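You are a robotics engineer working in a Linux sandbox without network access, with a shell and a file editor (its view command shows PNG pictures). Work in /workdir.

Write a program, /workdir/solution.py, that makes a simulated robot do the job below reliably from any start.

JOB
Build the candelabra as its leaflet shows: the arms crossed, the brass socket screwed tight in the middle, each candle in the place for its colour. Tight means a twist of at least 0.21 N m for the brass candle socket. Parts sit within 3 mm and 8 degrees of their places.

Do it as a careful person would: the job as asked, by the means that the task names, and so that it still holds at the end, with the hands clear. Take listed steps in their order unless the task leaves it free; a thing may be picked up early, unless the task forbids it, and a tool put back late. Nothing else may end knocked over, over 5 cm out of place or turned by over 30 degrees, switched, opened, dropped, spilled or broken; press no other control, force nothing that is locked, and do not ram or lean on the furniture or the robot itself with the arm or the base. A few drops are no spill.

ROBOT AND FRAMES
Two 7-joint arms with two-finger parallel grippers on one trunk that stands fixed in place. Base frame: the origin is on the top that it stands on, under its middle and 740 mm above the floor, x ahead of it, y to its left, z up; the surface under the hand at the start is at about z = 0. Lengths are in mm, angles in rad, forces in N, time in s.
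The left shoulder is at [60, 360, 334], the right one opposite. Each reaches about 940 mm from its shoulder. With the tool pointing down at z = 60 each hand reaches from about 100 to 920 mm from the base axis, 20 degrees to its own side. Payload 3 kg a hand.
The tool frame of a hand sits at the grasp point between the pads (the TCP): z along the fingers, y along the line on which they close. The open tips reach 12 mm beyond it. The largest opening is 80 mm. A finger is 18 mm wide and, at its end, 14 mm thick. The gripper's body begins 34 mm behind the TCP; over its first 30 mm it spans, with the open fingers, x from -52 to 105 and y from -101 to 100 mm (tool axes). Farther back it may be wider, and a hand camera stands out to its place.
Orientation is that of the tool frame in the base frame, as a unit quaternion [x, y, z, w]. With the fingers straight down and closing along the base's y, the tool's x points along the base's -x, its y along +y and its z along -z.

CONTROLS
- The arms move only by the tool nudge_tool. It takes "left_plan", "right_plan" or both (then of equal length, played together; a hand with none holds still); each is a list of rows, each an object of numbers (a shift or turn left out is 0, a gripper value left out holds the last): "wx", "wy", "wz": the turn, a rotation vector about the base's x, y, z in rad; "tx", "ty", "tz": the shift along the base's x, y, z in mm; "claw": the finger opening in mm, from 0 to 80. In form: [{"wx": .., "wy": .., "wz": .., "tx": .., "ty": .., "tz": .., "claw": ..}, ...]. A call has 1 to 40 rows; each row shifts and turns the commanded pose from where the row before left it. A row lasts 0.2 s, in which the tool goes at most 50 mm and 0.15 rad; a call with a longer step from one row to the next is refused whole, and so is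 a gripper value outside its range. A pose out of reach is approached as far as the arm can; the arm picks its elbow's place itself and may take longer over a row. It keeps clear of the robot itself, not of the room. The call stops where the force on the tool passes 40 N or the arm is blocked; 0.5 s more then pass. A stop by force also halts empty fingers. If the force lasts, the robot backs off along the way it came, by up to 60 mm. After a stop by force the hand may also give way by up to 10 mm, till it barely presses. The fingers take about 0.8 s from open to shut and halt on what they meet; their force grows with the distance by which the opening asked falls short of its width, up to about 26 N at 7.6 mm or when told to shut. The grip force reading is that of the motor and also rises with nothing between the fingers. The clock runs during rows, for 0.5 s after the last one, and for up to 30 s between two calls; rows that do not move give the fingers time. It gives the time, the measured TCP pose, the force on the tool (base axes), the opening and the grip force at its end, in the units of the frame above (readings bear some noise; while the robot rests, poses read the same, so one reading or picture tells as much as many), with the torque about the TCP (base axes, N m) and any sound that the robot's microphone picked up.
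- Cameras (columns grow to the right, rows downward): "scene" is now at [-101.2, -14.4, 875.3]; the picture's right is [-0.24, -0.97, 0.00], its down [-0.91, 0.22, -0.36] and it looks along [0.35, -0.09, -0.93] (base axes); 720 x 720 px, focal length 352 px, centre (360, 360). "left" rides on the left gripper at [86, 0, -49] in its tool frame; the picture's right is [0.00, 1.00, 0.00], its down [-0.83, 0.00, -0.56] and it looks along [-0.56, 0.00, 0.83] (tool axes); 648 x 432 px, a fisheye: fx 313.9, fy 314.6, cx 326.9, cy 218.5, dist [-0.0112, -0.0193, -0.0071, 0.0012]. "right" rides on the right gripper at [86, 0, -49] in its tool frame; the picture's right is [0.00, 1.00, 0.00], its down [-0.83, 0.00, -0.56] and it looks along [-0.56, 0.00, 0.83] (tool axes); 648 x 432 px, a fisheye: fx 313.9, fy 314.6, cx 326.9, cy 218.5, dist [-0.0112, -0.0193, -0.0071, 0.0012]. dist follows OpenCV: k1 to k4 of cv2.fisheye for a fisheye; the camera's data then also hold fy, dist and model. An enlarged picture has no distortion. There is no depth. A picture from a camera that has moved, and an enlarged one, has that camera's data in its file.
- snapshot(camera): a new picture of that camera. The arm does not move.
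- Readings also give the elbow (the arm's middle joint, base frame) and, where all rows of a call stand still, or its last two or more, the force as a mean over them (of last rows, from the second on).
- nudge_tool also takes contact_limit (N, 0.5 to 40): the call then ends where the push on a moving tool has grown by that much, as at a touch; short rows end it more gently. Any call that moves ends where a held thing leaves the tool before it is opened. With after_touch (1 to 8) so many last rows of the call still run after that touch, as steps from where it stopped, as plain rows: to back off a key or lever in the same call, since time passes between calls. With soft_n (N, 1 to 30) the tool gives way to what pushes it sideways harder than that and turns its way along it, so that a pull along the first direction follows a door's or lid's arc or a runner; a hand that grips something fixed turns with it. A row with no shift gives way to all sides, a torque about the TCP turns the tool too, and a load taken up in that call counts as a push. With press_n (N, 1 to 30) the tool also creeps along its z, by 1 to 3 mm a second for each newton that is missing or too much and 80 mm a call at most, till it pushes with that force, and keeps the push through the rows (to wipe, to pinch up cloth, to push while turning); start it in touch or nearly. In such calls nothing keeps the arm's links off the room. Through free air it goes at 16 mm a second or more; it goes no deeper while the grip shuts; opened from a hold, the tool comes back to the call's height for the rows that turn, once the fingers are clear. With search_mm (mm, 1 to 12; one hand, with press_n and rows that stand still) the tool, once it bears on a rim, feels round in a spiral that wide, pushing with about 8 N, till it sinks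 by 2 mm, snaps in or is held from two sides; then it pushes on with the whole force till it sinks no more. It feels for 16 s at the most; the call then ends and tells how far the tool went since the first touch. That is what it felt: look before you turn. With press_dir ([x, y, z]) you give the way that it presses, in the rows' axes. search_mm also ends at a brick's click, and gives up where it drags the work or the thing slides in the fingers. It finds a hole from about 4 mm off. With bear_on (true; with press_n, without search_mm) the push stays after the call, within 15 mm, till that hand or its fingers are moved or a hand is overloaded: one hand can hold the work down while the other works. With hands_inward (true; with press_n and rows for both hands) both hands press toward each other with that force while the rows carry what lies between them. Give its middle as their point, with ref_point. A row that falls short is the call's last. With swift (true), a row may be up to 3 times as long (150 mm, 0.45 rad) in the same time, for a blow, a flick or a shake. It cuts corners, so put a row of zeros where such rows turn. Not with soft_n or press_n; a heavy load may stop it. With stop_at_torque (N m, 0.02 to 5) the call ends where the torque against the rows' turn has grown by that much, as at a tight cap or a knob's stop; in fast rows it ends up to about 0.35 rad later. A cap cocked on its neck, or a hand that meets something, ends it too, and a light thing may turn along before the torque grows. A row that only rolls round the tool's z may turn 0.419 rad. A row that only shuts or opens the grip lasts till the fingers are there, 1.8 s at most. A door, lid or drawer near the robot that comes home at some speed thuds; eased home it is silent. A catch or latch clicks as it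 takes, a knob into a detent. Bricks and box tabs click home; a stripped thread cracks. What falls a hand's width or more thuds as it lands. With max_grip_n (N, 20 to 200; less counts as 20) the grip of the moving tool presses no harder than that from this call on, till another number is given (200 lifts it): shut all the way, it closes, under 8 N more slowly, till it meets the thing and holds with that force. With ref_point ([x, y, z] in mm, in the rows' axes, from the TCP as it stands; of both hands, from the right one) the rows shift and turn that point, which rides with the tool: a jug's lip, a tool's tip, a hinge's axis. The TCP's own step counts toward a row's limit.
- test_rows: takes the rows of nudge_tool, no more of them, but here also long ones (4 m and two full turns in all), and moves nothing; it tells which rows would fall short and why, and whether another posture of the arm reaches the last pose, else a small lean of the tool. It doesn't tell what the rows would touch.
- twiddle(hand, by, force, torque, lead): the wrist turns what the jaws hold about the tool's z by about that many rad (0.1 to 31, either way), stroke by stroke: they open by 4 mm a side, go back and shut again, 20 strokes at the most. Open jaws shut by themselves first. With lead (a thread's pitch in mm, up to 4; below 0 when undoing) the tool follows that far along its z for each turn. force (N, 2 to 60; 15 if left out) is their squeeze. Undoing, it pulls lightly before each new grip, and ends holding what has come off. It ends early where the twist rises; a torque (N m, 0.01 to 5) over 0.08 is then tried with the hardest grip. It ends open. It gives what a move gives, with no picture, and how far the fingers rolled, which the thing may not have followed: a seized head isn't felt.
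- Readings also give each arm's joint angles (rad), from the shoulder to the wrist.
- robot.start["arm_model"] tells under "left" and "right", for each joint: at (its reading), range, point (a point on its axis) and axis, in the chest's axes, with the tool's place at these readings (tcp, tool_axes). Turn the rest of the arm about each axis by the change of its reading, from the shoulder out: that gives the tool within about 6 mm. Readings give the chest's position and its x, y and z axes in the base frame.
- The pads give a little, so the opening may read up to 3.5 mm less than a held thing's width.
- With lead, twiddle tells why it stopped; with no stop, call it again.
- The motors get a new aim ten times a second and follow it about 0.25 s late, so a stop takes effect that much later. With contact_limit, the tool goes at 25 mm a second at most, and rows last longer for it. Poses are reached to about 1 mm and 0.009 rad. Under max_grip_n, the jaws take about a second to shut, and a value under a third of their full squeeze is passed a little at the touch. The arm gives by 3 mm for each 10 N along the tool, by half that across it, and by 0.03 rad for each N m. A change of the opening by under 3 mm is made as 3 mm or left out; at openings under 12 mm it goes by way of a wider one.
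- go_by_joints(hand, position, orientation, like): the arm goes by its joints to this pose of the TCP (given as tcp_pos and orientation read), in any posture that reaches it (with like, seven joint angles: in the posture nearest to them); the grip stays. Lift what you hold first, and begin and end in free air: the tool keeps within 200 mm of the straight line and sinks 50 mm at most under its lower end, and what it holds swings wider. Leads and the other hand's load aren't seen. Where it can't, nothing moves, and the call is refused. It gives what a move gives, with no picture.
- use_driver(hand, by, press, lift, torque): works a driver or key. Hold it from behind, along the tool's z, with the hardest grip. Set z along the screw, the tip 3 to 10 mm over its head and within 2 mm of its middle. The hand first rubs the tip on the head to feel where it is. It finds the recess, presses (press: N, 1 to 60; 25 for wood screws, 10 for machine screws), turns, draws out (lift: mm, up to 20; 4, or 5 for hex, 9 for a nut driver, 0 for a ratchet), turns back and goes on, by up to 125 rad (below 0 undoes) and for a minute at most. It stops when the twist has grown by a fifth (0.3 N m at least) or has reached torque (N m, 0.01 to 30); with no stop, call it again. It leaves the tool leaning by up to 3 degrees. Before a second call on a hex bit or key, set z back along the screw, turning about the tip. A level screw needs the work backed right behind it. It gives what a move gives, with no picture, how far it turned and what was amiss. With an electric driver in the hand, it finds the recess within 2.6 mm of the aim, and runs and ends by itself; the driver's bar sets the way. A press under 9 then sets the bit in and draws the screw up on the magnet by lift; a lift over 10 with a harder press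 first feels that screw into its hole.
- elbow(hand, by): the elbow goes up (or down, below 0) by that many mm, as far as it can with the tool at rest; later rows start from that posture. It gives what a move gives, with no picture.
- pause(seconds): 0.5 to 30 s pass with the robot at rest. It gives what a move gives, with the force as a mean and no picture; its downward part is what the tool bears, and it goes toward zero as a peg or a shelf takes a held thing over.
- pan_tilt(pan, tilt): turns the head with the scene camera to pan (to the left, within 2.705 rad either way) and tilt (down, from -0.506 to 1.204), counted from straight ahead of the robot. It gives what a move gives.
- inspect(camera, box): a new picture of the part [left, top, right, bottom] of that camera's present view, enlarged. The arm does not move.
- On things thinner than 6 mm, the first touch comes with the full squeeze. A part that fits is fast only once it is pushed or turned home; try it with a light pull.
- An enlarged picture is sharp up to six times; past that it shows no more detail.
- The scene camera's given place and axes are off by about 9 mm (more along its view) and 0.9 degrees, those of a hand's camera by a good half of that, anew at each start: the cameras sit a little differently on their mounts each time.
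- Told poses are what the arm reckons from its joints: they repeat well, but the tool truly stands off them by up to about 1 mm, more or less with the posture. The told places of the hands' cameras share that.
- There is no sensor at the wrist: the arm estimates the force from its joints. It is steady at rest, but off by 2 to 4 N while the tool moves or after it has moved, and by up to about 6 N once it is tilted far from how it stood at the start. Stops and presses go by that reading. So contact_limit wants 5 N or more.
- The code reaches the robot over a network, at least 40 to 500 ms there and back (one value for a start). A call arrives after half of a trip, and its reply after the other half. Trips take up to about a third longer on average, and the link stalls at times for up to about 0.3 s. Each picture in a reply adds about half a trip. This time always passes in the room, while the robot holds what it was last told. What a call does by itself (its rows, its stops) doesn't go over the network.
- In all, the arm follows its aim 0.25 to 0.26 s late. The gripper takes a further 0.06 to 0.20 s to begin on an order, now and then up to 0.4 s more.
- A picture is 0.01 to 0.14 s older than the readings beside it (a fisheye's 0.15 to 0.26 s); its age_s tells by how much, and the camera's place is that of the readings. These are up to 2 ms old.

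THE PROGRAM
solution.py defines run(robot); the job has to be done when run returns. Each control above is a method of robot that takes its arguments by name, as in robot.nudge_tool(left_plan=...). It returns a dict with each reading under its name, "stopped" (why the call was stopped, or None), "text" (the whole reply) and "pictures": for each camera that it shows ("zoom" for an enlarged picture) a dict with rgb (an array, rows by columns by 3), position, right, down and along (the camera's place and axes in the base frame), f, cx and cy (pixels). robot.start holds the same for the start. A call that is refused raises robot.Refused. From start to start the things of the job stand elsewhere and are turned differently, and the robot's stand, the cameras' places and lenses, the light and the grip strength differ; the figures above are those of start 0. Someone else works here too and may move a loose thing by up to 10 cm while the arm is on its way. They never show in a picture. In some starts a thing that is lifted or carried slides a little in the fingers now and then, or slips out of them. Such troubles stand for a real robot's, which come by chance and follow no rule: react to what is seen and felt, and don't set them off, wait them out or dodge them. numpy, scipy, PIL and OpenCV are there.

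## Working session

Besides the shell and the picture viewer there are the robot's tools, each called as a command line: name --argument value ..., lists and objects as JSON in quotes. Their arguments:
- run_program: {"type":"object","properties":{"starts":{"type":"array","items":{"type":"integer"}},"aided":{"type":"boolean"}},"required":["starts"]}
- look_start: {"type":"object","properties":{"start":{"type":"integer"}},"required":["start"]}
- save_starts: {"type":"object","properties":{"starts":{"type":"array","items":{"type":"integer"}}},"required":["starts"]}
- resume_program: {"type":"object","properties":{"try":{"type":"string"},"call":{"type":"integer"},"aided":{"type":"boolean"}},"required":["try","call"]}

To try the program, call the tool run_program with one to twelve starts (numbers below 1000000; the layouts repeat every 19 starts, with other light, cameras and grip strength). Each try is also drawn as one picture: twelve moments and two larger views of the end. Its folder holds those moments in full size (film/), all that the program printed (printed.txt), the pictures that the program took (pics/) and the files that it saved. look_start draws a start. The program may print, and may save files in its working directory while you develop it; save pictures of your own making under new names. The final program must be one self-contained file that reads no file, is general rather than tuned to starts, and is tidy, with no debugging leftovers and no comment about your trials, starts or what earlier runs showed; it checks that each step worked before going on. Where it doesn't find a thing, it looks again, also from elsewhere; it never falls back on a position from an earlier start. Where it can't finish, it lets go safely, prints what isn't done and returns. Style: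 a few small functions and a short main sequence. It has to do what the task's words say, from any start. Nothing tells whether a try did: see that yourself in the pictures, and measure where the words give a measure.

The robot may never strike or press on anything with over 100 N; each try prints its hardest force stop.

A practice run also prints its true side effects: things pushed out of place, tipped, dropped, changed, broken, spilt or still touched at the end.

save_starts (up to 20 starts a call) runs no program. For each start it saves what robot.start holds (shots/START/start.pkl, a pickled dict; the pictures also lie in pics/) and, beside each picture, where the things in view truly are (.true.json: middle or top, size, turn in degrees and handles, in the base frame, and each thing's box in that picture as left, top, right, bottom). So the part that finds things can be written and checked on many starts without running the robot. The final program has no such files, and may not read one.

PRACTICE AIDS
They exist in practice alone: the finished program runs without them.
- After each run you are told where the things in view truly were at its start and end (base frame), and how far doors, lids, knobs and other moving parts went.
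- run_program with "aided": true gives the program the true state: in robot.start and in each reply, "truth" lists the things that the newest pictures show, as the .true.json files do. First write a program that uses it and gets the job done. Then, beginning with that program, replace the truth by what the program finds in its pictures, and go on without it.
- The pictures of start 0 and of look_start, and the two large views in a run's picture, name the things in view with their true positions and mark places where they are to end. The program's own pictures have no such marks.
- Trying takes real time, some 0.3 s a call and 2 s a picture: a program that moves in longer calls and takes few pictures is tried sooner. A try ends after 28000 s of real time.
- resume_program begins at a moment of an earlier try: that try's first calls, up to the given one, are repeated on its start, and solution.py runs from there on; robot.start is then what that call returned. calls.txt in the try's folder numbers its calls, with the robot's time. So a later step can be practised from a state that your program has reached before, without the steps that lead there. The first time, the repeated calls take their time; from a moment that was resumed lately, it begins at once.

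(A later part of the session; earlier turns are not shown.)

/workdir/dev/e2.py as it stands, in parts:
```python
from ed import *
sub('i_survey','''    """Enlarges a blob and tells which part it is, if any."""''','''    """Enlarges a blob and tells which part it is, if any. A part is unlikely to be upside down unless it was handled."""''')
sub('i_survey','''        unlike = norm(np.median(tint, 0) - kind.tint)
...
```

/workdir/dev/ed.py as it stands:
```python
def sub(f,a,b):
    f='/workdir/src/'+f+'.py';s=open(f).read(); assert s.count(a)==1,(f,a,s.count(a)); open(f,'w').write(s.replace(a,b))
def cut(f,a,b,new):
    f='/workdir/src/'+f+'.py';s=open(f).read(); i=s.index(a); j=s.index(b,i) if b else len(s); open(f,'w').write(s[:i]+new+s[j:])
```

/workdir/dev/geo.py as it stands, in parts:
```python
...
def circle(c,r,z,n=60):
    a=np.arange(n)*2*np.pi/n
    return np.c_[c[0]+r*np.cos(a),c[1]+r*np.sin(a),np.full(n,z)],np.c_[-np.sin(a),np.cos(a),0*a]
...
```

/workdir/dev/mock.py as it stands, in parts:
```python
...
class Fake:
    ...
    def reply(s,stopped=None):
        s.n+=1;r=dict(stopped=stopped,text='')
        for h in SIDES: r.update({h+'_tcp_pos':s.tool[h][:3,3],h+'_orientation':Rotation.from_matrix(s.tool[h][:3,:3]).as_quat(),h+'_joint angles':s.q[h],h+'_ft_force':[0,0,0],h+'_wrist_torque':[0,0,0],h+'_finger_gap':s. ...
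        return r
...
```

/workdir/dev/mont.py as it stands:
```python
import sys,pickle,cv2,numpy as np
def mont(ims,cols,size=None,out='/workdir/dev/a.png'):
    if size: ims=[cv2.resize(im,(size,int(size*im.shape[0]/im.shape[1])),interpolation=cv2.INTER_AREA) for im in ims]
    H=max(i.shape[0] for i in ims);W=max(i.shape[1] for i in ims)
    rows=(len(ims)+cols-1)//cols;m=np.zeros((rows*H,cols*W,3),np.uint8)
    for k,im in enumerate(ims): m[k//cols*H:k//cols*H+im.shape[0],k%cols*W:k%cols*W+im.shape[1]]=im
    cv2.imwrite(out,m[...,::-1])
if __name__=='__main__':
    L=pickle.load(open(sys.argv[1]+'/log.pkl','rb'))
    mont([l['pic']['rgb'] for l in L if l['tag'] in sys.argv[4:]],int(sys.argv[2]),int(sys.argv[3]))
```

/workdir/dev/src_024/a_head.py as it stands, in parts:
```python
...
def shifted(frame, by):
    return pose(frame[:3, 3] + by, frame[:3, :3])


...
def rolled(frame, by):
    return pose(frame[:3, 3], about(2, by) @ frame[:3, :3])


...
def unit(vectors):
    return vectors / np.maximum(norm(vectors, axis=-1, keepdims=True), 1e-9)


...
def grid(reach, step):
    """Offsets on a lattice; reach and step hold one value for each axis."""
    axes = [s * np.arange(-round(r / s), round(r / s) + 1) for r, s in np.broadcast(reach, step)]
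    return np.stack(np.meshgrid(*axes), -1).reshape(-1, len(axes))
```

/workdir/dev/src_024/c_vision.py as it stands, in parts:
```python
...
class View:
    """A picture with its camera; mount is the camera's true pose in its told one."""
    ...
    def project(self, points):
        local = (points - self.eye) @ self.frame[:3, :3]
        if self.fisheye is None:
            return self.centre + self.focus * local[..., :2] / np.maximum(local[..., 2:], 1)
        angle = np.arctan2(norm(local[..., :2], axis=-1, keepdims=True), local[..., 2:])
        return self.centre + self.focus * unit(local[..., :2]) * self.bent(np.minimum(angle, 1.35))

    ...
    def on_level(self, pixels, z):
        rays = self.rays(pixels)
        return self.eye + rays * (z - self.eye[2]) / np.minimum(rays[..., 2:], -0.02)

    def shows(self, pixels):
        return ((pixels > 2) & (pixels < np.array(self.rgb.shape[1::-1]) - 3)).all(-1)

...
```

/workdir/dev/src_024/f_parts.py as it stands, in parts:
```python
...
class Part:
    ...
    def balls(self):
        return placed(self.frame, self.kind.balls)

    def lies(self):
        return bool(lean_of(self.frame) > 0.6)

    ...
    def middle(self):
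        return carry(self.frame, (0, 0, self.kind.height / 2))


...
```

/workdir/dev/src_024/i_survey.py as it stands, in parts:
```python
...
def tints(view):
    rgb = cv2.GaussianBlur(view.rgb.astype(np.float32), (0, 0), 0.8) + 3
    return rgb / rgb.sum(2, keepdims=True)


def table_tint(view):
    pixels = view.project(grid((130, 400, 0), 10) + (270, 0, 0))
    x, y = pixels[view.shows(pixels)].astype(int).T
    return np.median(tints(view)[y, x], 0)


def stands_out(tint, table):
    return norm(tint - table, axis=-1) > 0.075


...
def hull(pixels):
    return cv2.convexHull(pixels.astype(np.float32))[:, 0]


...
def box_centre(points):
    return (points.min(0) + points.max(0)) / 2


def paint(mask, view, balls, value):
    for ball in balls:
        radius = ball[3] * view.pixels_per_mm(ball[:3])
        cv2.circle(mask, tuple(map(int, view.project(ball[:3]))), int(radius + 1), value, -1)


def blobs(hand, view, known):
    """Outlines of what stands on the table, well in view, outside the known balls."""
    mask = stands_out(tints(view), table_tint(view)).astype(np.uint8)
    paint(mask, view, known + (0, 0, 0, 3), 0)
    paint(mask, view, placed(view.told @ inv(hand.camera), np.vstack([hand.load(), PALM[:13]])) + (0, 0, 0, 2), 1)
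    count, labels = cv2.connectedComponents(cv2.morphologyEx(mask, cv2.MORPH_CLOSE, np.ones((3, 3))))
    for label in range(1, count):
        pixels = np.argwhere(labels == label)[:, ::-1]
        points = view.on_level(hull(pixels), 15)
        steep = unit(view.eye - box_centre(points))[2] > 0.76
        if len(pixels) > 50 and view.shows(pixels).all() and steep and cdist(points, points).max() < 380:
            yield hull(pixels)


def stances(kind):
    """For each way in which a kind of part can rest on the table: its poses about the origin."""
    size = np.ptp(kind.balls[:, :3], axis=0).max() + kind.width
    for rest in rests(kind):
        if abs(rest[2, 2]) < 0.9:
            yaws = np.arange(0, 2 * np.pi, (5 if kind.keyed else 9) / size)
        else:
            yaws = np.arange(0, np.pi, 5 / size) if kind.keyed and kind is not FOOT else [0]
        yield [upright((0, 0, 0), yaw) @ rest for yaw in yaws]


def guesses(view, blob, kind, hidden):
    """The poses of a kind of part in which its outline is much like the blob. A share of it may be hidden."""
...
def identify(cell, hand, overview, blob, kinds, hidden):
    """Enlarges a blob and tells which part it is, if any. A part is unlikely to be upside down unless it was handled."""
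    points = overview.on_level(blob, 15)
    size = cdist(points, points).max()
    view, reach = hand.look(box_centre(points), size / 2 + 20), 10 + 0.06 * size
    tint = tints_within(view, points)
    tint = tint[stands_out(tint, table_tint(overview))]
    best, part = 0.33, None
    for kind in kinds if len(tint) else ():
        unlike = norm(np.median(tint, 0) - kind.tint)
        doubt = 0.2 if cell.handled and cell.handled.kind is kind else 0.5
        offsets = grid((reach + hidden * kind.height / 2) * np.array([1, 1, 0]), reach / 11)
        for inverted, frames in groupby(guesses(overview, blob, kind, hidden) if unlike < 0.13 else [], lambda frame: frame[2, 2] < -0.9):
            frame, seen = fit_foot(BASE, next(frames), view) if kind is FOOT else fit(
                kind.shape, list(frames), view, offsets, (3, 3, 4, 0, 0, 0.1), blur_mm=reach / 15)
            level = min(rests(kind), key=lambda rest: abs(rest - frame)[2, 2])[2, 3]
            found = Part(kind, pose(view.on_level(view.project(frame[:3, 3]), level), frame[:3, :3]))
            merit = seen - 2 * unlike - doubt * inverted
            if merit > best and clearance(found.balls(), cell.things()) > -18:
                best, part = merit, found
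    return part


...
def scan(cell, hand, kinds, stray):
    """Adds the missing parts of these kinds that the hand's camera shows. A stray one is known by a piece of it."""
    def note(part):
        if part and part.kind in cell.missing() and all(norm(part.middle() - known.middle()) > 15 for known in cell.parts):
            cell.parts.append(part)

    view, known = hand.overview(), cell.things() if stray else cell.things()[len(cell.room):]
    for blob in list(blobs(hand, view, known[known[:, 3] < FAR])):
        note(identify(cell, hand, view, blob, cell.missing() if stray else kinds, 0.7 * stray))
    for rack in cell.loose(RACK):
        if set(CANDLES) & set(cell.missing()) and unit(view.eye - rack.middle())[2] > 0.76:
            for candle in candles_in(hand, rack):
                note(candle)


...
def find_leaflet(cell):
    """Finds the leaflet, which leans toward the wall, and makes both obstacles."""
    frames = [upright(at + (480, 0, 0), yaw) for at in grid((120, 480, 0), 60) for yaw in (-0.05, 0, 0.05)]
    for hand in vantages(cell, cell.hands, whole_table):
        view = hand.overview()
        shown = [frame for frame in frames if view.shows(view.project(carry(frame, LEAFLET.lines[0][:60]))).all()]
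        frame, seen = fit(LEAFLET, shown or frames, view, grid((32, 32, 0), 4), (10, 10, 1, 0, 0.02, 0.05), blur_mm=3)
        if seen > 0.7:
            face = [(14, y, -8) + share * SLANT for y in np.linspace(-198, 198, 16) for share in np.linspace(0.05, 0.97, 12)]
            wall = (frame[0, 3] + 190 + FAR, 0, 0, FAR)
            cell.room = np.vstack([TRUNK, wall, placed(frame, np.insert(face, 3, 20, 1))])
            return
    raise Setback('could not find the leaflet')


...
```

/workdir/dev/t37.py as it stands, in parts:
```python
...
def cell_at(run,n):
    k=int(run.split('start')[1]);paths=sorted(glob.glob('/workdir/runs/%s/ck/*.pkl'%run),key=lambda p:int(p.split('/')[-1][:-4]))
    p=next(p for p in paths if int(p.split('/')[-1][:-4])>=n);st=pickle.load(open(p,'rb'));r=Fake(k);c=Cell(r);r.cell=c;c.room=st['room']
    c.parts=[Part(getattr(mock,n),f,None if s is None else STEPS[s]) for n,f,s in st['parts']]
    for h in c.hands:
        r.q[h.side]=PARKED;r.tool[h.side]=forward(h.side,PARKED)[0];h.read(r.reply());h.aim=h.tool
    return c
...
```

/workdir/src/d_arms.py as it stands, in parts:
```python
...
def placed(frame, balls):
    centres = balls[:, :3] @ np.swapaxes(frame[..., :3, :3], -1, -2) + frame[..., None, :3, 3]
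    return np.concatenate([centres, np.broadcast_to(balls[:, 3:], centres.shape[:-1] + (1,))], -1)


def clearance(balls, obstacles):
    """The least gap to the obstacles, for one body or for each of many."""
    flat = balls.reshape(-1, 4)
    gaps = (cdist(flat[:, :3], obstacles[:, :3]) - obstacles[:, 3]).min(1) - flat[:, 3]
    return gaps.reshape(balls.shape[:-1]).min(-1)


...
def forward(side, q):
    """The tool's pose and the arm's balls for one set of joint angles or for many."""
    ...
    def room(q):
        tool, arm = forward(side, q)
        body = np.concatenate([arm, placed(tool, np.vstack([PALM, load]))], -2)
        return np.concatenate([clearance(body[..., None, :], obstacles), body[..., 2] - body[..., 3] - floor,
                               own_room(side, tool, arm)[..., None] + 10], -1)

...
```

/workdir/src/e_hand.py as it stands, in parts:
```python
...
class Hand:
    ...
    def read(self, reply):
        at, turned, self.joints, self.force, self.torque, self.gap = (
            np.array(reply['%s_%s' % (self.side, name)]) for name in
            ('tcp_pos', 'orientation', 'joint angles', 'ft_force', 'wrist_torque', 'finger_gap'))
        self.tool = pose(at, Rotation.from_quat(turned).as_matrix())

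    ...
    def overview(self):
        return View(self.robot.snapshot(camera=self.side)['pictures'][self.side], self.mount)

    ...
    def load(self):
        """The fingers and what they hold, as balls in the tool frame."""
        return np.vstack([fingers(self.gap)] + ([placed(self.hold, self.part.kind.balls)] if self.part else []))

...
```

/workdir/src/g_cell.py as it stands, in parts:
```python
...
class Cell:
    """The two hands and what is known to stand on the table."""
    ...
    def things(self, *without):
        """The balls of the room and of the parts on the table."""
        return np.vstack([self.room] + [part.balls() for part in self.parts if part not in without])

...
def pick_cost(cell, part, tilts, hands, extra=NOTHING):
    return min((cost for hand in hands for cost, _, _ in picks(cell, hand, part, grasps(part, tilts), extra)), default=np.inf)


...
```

```bash
cd /workdir/dev; cat > e10.py <<'E'
from ed import *
cut('i_survey','def blobs(','def stances','''def table_top(view, bare):
    """Marks the table in a picture: the hull of the largest patch of bare table."""
    _, labels, stats, _ = cv2.connectedComponentsWithStats(cv2.erode(bare, np.ones((5, 5))))
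    points = view.on_level(np.argwhere(labels == 1 + stats[1:, 4].argmax())[::3, ::-1], 0)
    corners = np.insert(hull(points[norm(points - view.eye, axis=1) < 900, :2]), 2, 0, 1)
    border = np.linspace(corners, np.roll(corners, -1, 0), 20, axis=1).reshape(-1, 3)
    return cv2.fillPoly(np.zeros_like(bare), [view.project(border).astype(np.int32)], 1)


def blobs(cell, hand, view, stray):
    """Outlines of what stands on the table, well in view, outside the known parts.

    A stray part may also touch the table's edge or something of the room."""
    mask = stands_out(tints(view), table_tint(view)).astype(np.uint8)
    if stray:
        mask &= table_top(view, 1 - mask)
    known = cell.things()[0 if stray else len(cell.room):]
    paint(mask, view, known[known[:, 3] < FAR] + (0, 0, 0, 3), 0)
    paint(mask, view, placed(view.told @ inv(hand.camera), np.vstack([hand.load(), PALM[:13]])) + (0, 0, 0, 2), 1)
    count, labels = cv2.connectedComponents(cv2.morphologyEx(mask, cv2.MORPH_CLOSE, np.ones((3, 3))))
    for number in range(1, count):
        pixels = np.argwhere(labels == number)[:, ::-1]
        points = view.on_level(hull(pixels), 15)
        steep = unit(view.eye - box_centre(points))[2] > 0.76
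        if len(pixels) > 50 and view.shows(pixels).all() and steep and cdist(points, points).max() < 380:
            yield hull(pixels)


''')
sub('i_survey','''    view, known = hand.overview(), cell.things() if stray else cell.things()[len(cell.room):]
    for blob in list(blobs(hand, view, known[known[:, 3] < FAR])):''','''    view = hand.overview()
    for blob in list(blobs(cell, hand, view, stray)):''')
sub('i_survey',''' A part is unlikely to be upside down unless it was handled."""''','"""')
sub('i_survey','''        doubt = 0.2 if cell.handled and cell.handled.kind is kind else 0.5
        offsets = grid((reach + hidden * kind.height / 2) * np.array([1, 1, 0]), reach / 11)
        for inverted, frames in groupby(guesses(overview, blob, kind, hidden) if unlike < 0.13 else [], lambda frame: frame[2, 2] < -0.9):''',
'''        step = 0.6 if kind is PAN else reach / 11
        offsets = grid((reach + hidden * kind.height / 2) * np.array([1, 1, 0]), step)
        for _, frames in groupby(guesses(overview, blob, kind, hidden) if unlike < 0.13 else [], lambda frame: frame[2, 2] < -0.9):''')
sub('i_survey','blur_mm=reach / 15)','blur_mm=0.73 * step)')
sub('i_survey','''            merit = seen - 2 * unlike - doubt * inverted
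            if merit > best and clearance(found.balls(), cell.things()) > -18:
                best, part = merit, found''','''            if seen - 2 * unlike > best and clearance(found.balls(), cell.things()) > -18:
                best, part = seen - 2 * unlike, found''')
E
python e10.py; cat > t54.py <<'E'
from t37 import *
from mont import mont
import json,cv2
def pic(run,name):
    p=json.load(open('/workdir/runs/%s/pics/%s.json'%(run,name)));p['rgb']=cv2.imread('/workdir/runs/%s/pics/%s.png'%(run,name))[...,::-1].copy();return p
if __name__=='__main__':
  run='024_start126';c=cell_at(run,243);st=pickle.load(open('/workdir/runs/%s/ck/243.pkl'%run,'rb'));ims=[]
  for n in ['162_right', '186_left', '189_left', '193_left', '202_right', '205_right', '217_left', '223_left', '229_left']:
    k=n.endswith('left');h=c.hands[k];h.gap=44;v=View(pic(run,n),st['hands'][k]['mount']);im=v.rgb.copy();t=time.time()
    top=table_top(v,1-stands_out(tints(v),table_tint(v)).astype(np.uint8));im[top==0]//=2
    for b in blobs(c,h,v,True): cv2.polylines(im,[b.astype(np.int32)],True,(0,255,0),1)
    ims.append(im)
  print(time.time()-t);mont(ims,3)
E
python t54.py
```

```text
0.1336829662322998
```

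View /workdir/dev/a.png

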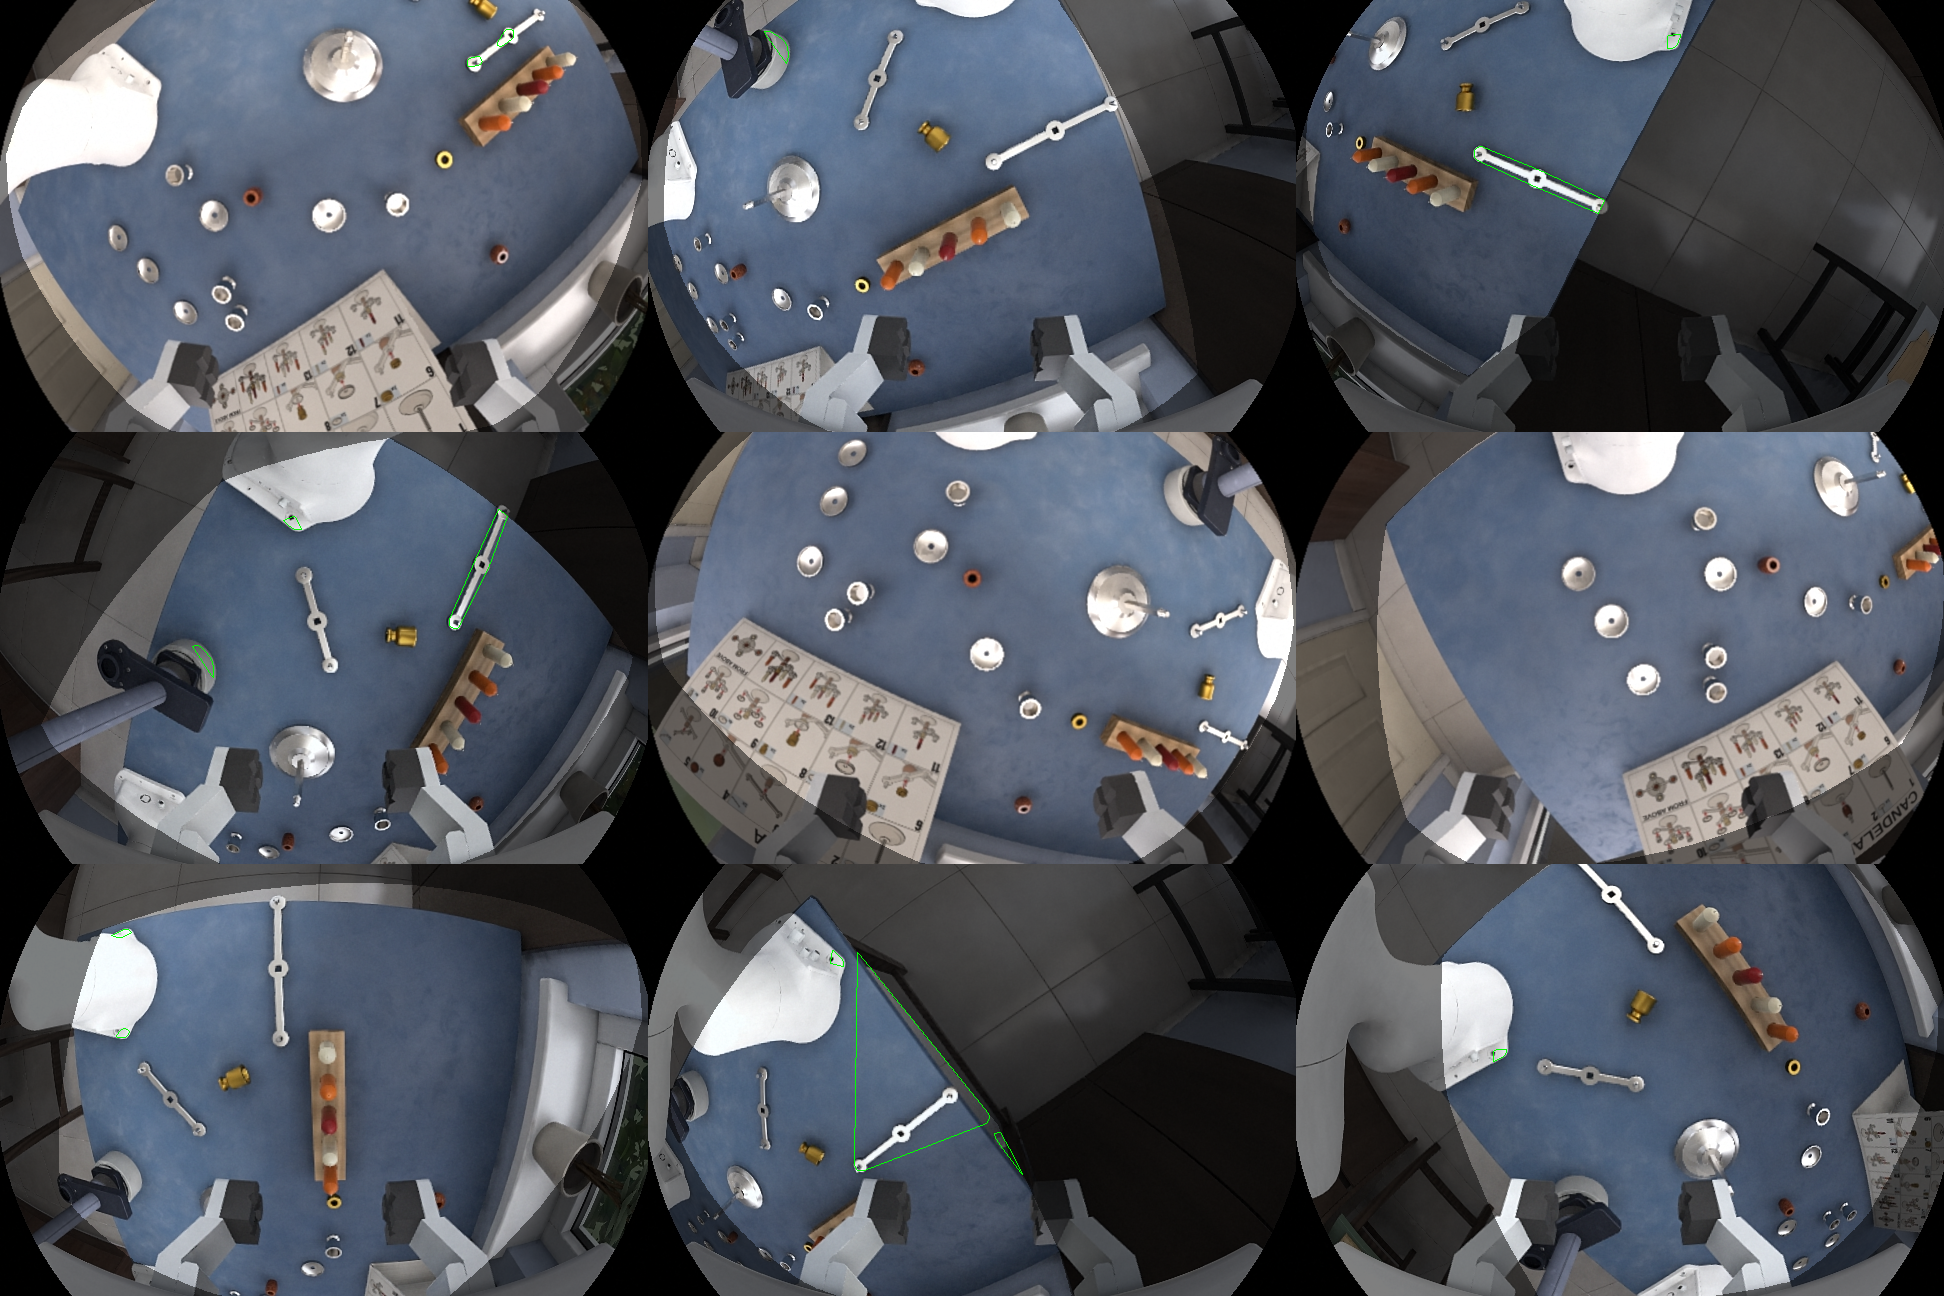

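```bash
cd /workdir/dev; cat > rnd.py <<'E'
"""dry runs on made-up layouts: python rnd.py first last"""
import mock
from mock import *
CK=pickle.load(open('layouts.pkl','rb'))
def layout(seed):
    rng=np.random.default_rng(seed);k=seed%19;base=CK[k];parts=[];K=lambda n:getattr(mock,n)
    rack=next(f for n,f,s in base['parts'] if n=='RACK')
    parts=[(n,f,None) for n,f,s in base['parts'] if n=='RACK' or K(n) in CANDLES]
    ys=[f[1,3] for n,f,s in base['parts']];lo,hi=min(min(ys)-40,-450),max(max(ys)+40,400)
    room=base['room'][base['room'][:,3]<FAR];room=room[room[:,2]-room[:,3]<60]
    for n in ['FOOT','LONG_ARM','SHORT_ARM','LONG_BEAD','ROUND_BEAD','COLLAR','BRASS_SOCKET']+['PAN']*5+['SILVER_SOCKET']*4:
        pool=[f for st in CK.values() for m,f,s in st['parts'] if m==n]
        for _ in range(2000):
            f=shifted(pool[rng.integers(len(pool))],np.r_[rng.uniform(-35,35,2),0])
            if rng.random()<.6: f=rolled(f,rng.uniform(0,6.28))
            b=placed(f,K(n).balls)*(1,1,0,1)
            if clearance(b,np.vstack([placed(g,K(m).balls) for m,g,_ in parts])*(1,1,0,1))>14 and clearance(b,room*(1,1,0,1))>3 and lo<b[:,1].min() and b[:,1].max()<hi and b[:,0].min()>-15 and b[:,0].max()<base['room'][:,0].max()-FAR-70:
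                parts.append((n,f,None));break
        else: raise RuntimeError(n)
    return dict(room=base['room'],parts=parts)
if __name__=='__main__':
    for seed in map(int,sys.argv[1:]):
        mock.ST=layout(seed);mock.LOG=[];mock.OLD=0
        print('==',seed);r=Fake(seed);t=time.process_time();run(r)
        print('  ',' '.join(mock.LOG));print('   END %d placed %d sim %d s, cpu %d s'%(seed,len(mock.LOG),r.t,time.process_time()-t),'hits',*[h for h in r.hits if h[1]!='jump'][:4],sep='\n      ')
E
mkdir -p rnd; export OMP_NUM_THREADS=1 OPENBLAS_NUM_THREADS=1; (seq 0 39 | xargs -P 2 -I{} sh -c 'timeout 900 python -u rnd.py {} > rnd/{}.txt 2>&1' &) ; sleep 570; grep -h "END\|Setback\|Not done\|Error" rnd/*.txt
```

```text
   END 0 placed 20 sim 1117 s, cpu 38 s
Setback: no way to move the long arm
   END 1 placed 20 sim 1219 s, cpu 51 s
   END 2 placed 20 sim 1057 s, cpu 37 s
   END 4 placed 20 sim 1110 s, cpu 33 s
Setback: no way to move the drip pan
Setback: no way to move the drip pan
Setback: no way to move the drip pan
Setback: no way to move the drip pan
Setback: no way to move the drip pan
Setback: no way to move the drip pan
Setback: no way to move the drip pan
Setback: no way to move the drip pan
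Setback: no way to move the drip pan
Setback: no way to move the drip pan
Setback: no way to move the drip pan
Setback: no way to move the drip pan
Setback: no way to move the drip pan
Not done (gave up after twelve tries): drip pan, silver socket, silver socket, silver socket, silver socket, red candle, cream candle, cream candle, orange candle, orange candle
   END 5 placed 10 sim 1039 s, cpu 103 s
   END 6 placed 20 sim 1272 s, cpu 59 s
   END 7 placed 20 sim 1080 s, cpu 202 s
   END 8 placed 20 sim 1170 s, cpu 60 s
```

```bash
cd /workdir/dev; cat rnd/3.txt | head -30; echo; head -20 rnd/5.txt; echo; head -12 rnd/1.txt; cat > top.py <<'E'
"""plan view of a cell"""
import cv2,numpy as np
def top(c,mark=(),s=.6):
    im=np.full((int(850*s),int(1400*s),3),60,np.uint8);px=lambda p:(int((700-p[1])*s),int((750-p[0])*s))
    for b in c.room:
        if b[3]<1e5 and b[2]-b[3]<300: cv2.circle(im,px(b),int(b[3]*s),(130,130,130),1)
    for p in c.parts:
        col=(255,60,60) if p in mark else (255,255,0) if p.seat else (120,255,120) if p.lies() else (255,255,255)
        for b in p.balls(): cv2.circle(im,px(b),int(b[3]*s),col,1)
    return im
E
```

```text
== 3
  rehearse [ 140. -105.] -1.44 inf
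  rehearse [ 140. -105.] 0.14 inf
  rehearse [ 270. -140.] 0.0 1.28
  aside foot [ 140. -105.] -> [ 270. -140.] 
  rehearse [ 270. -140.] -2.62 2.31
  rehearse [ 270. -140.] -1.05 0.98

== 5
  rehearse [ 332. -222.] 0.24 2.28
  rehearse [ 332. -222.] 1.81 1.08
  aside round bead [617. -97.] -> [330.  40.] 
  aside brass collar [175. 306.] -> [210. 100.] 
Setback: no way to move the drip pan
  aside drip pan [ 416. -272.] -> [250.  20.] 
  aside brass socket [563.   3.] -> [330. 120.] 
  aside silver socket [ 210. -427.] -> [ 450. -100.] 
  stroke ('left', np.float64(-2.88), np.float64(4.5))
  aside drip pan [ 233. -579.] -> [230.  20.] 
Setback: no way to move the drip pan
Setback: no way to move the drip pan
Setback: no way to move the drip pan
Setback: no way to move the drip pan
Setback: no way to move the drip pan
Setback: no way to move the drip pan
Setback: no way to move the drip pan
Setback: no way to move the drip pan
Setback: no way to move the drip pan

== 1
  rehearse [393.  -9.] 0.29 1.35
  rehearse [393.  -9.] 1.86 1.15
Setback: no way to move the long arm
  aside round bead [ 110. -205.] -> [190. -80.] 
  aside drip pan [ 390. -145.] -> [ 310. -200.] 
  aside drip pan [ 211. -314.] -> [ 250. -140.] 
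  aside brass socket [228. 273.] -> [440. 257.] lies
  aside brass socket [440. 257.] -> [450. 260.] 
  aside silver socket [ 331. -103.] -> [530. 220.] 
  drag long arm [154. 327.] -> [224. 327.] 3.1
  aside long arm [154. 327.] -> [224. 327.] 
```

```bash
cd /workdir/dev; sleep 560; grep  "END\|Not done\|Error" rnd/*.txt | cut -c1-90; grep -c Setback rnd/*.txt | grep -v ":0"
```

```text
rnd/0.txt:   END 0 placed 20 sim 1117 s, cpu 38 s
rnd/1.txt:   END 1 placed 20 sim 1219 s, cpu 51 s
rnd/10.txt:   END 10 placed 20 sim 1152 s, cpu 33 s
rnd/11.txt:   END 11 placed 20 sim 1062 s, cpu 24 s
rnd/12.txt:   END 12 placed 20 sim 1118 s, cpu 28 s
rnd/13.txt:   END 13 placed 20 sim 1106 s, cpu 32 s
rnd/14.txt:   END 14 placed 20 sim 1093 s, cpu 39 s
rnd/15.txt:   END 15 placed 20 sim 1151 s, cpu 40 s
rnd/16.txt:   END 16 placed 20 sim 1147 s, cpu 43 s
rnd/17.txt:   END 17 placed 20 sim 1272 s, cpu 70 s
rnd/18.txt:   END 18 placed 20 sim 1124 s, cpu 37 s
rnd/19.txt:   END 19 placed 20 sim 1114 s, cpu 33 s
rnd/2.txt:   END 2 placed 20 sim 1057 s, cpu 37 s
rnd/20.txt:   END 20 placed 20 sim 1204 s, cpu 46 s
rnd/21.txt:   END 21 placed 20 sim 1126 s, cpu 39 s
rnd/22.txt:   END 22 placed 20 sim 1228 s, cpu 47 s
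rnd/23.txt:   END 23 placed 20 sim 1096 s, cpu 33 s
rnd/24.txt:Not done (gave up after twelve tries): long bead, long arm, round bead, short a
rnd/24.txt:   END 24 placed 0 sim 292 s, cpu 108 s
rnd/25.txt:   END 25 placed 20 sim 1163 s, cpu 39 s
rnd/26.txt:   END 26 placed 20 sim 1285 s, cpu 54 s
rnd/28.txt:Not done (gave up after twelve tries): long arm, round bead, short arm, brass c
rnd/28.txt:   END 28 placed 1 sim 306 s, cpu 76 s
rnd/3.txt:Not done (gave up after twelve tries): drip pan, silver socket, silver socket, s
rnd/3.txt:   END 3 placed 10 sim 960 s, cpu 647 s
rnd/4.txt:   END 4 placed 20 sim 1110 s, cpu 33 s
rnd/5.txt:Not done (gave up after twelve tries): drip pan, silver socket, silver socket, s
rnd/5.txt:   END 5 placed 10 sim 1039 s, cpu 103 s
rnd/6.txt:   END 6 placed 20 sim 1272 s, cpu 59 s
rnd/7.txt:   END 7 placed 20 sim 1080 s, cpu 202 s
rnd/8.txt:   END 8 placed 20 sim 1170 s, cpu 60 s
rnd/9.txt:   END 9 placed 20 sim 1162 s, cpu 43 s
rnd/1.txt:1
rnd/24.txt:12
rnd/28.txt:14
rnd/3.txt:13
rnd/5.txt:13
```

```bash
cd /workdir/dev; sleep 570; grep  "END\|Not done\|Error" rnd/*.txt | cut -c1-90 | grep -v "placed 20"; grep -c Setback rnd/*.txt | grep -v ":0"; ls rnd | wc -l; grep -L END rnd/*
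```

```text
rnd/24.txt:Not done (gave up after twelve tries): long bead, long arm, round bead, short a
rnd/24.txt:   END 24 placed 0 sim 292 s, cpu 108 s
rnd/28.txt:Not done (gave up after twelve tries): long arm, round bead, short arm, brass c
rnd/28.txt:   END 28 placed 1 sim 306 s, cpu 76 s
rnd/3.txt:Not done (gave up after twelve tries): drip pan, silver socket, silver socket, s
rnd/3.txt:   END 3 placed 10 sim 960 s, cpu 647 s
rnd/35.txt:Not done (gave up after twelve tries): long bead, long arm, round bead, short a
rnd/35.txt:   END 35 placed 0 sim 68 s, cpu 1 s
rnd/37.txt:Not done (gave up after twelve tries): long bead, long arm, round bead, short a
rnd/37.txt:   END 37 placed 0 sim 327 s, cpu 107 s
rnd/38.txt:Not done (gave up after twelve tries): long arm, round bead, short arm, brass c
rnd/38.txt:   END 38 placed 1 sim 333 s, cpu 159 s
rnd/5.txt:Not done (gave up after twelve tries): drip pan, silver socket, silver socket, s
rnd/5.txt:   END 5 placed 10 sim 1039 s, cpu 103 s
rnd/1.txt:1
rnd/24.txt:12
rnd/28.txt:14
rnd/3.txt:13
rnd/35.txt:12
rnd/37.txt:12
rnd/38.txt:13
rnd/5.txt:13
40
```

```bash
cd /workdir/dev; for s in 3 24 28 35 37 38; do uniq -c rnd/$s.txt | cut -c1-110 | grep -v "Not done" | head -16; done; cat > t55.py <<'E'
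from rnd import *
from top import top
from mont import mont
def cell_of(seed):
    st=layout(seed);r=Fake(seed);c=Cell(r);r.cell=c;c.room=st['room'];c.parts=[Part(getattr(mock,n),f) for n,f,s in st['parts']]
    for h in c.hands:
        r.q[h.side]=PARKED;r.tool[h.side]=forward(h.side,PARKED)[0];h.read(r.reply());h.aim=h.tool
    return c
if __name__=='__main__':
    ims=[]
    for s in map(int,sys.argv[1:]):
        c=cell_of(s);bad=[p for p in c.parts if p.kind not in(FOOT,RACK) and pick_cost(c,p,TILTS,c.hands)>6]
        print(s,[(p.kind.name,p.middle()[:2].round(),round(pick_cost(c,p,TILTS,c.hands),1)) for p in bad])
        im=top(c,bad,.45);cv2.putText(im,str(s),(5,25),0,.8,(255,255,255),2);ims.append(im)
    mont(ims,3)
E
OMP_NUM_THREADS=1 python t55.py 3 5 24 28 35 37 38
```

```text
      1 == 3
      1   rehearse [ 140. -105.] -1.44 inf
      1   rehearse [ 140. -105.] 0.14 inf
      1   rehearse [ 270. -140.] 0.0 1.28
      1   aside foot [ 140. -105.] -> [ 270. -140.] 
      1   rehearse [ 270. -140.] -2.62 2.31
      1   rehearse [ 270. -140.] -1.05 0.98
      1   aside round bead [-7. 76.] -> [310.  80.] 
      1   drag short arm [ 52. 175.] -> [192. 175.] 3.8
      1   aside short arm [ 52. 175.] -> [192. 175.] 
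      1   aside drip pan [ 186. -229.] -> [390.  60.] 
      1 Setback: no way to move the drip pan
      1   aside brass socket [577. 254.] -> [293. 180.] lies
      1   aside brass socket [293. 180.] -> [290. 160.] 
      1   stroke ('left', np.float64(-2.88), np.float64(4.5))
     12 Setback: no way to move the drip pan
      1 == 24
      1   rehearse [ 358. -223.] -2.55 2.11
      1   rehearse [ 358. -223.] -0.97 1.23
      1 Setback: no way to move the long bead
      1   aside drip pan [ 198. -401.] -> [330.   0.] 
      1   aside drip pan [ 342. -487.] -> [190. -60.] 
      1   aside brass socket [364. 316.] -> [410. 380.] 
      1   aside silver socket [ 430. -285.] -> [310. 140.] 
     11 Setback: no way to move the long bead
      1    
      1    END 24 placed 0 sim 292 s, cpu 108 s
      1       hits
      1 == 28
      1   rehearse [ 337. -204.] 0.22 1.41
      1   rehearse [ 337. -204.] 1.79 1.07
      1 Setback: no way to move the long arm
      1   aside drip pan [ 335. -513.] -> [450. -40.] 
      1   aside drip pan [ 343. -359.] -> [270.  40.] 
      1   aside drip pan [ 434. -400.] -> [530.   0.] 
      1   aside drip pan [ 233. -326.] -> [370.  20.] 
      1 Setback: no way to move the brass socket
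     12 Setback: no way to move the long arm
      1    l0.2
      1    END 28 placed 1 sim 306 s, cpu 76 s
      1       hits
      1 == 35
     12 Setback: no lookout
      1    
      1    END 35 placed 0 sim 68 s, cpu 1 s
      1       hits
      1 == 37
      1   rehearse [225. -13.] -0.53 2.24
      1   rehearse [225. -13.] 1.04 1.97
      1 Setback: no way to move the long bead
      1   drag short arm [123.   8.] -> [193.  78.] 3.4
      1   aside short arm [123.   8.] -> [193.  78.] 
      1   aside short arm [193.  78.] -> [550. 140.] 
      1   aside drip pan [ 169. -239.] -> [ 370. -280.] 
      1   aside drip pan [ 200. -432.] -> [450. -80.] 
      1   aside brass socket [549.  -9.] -> [493.  70.] lies
      1   aside brass socket [493.  70.] -> [530.  20.] 
      1   aside silver socket [ 372. -372.] -> [ 430. -340.] 
     11 Setback: no way to move the long bead
      1    
      1    END 37 placed 0 sim 327 s, cpu 107 s
      1       hits
      1 == 38
      1   rehearse [215.  25.] 0.53 3.4
      1   rehearse [215.  25.] 2.1 2.03
      1 Setback: no way to move the long arm
      1   aside drip pan [128. -50.] -> [ 330. -220.] 
      1   aside brass socket [559. 268.] -> [570. 340.] 
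      1   aside silver socket [ 380. -384.] -> [ 410. -320.] 
     12 Setback: no way to move the long arm
      1    r0.3
      1    END 38 placed 1 sim 333 s, cpu 159 s
      1       hits
3 []
5 [('drip pan', array([ 172., -359.]), np.float64(9.8))]
24 []
28 [('long arm', array([177., 258.]), inf), ('brass socket', array([179., 311.]), np.float64(9.1))]
35 []
37 [('short arm', array([123.,   8.]), inf)]
38 []
```

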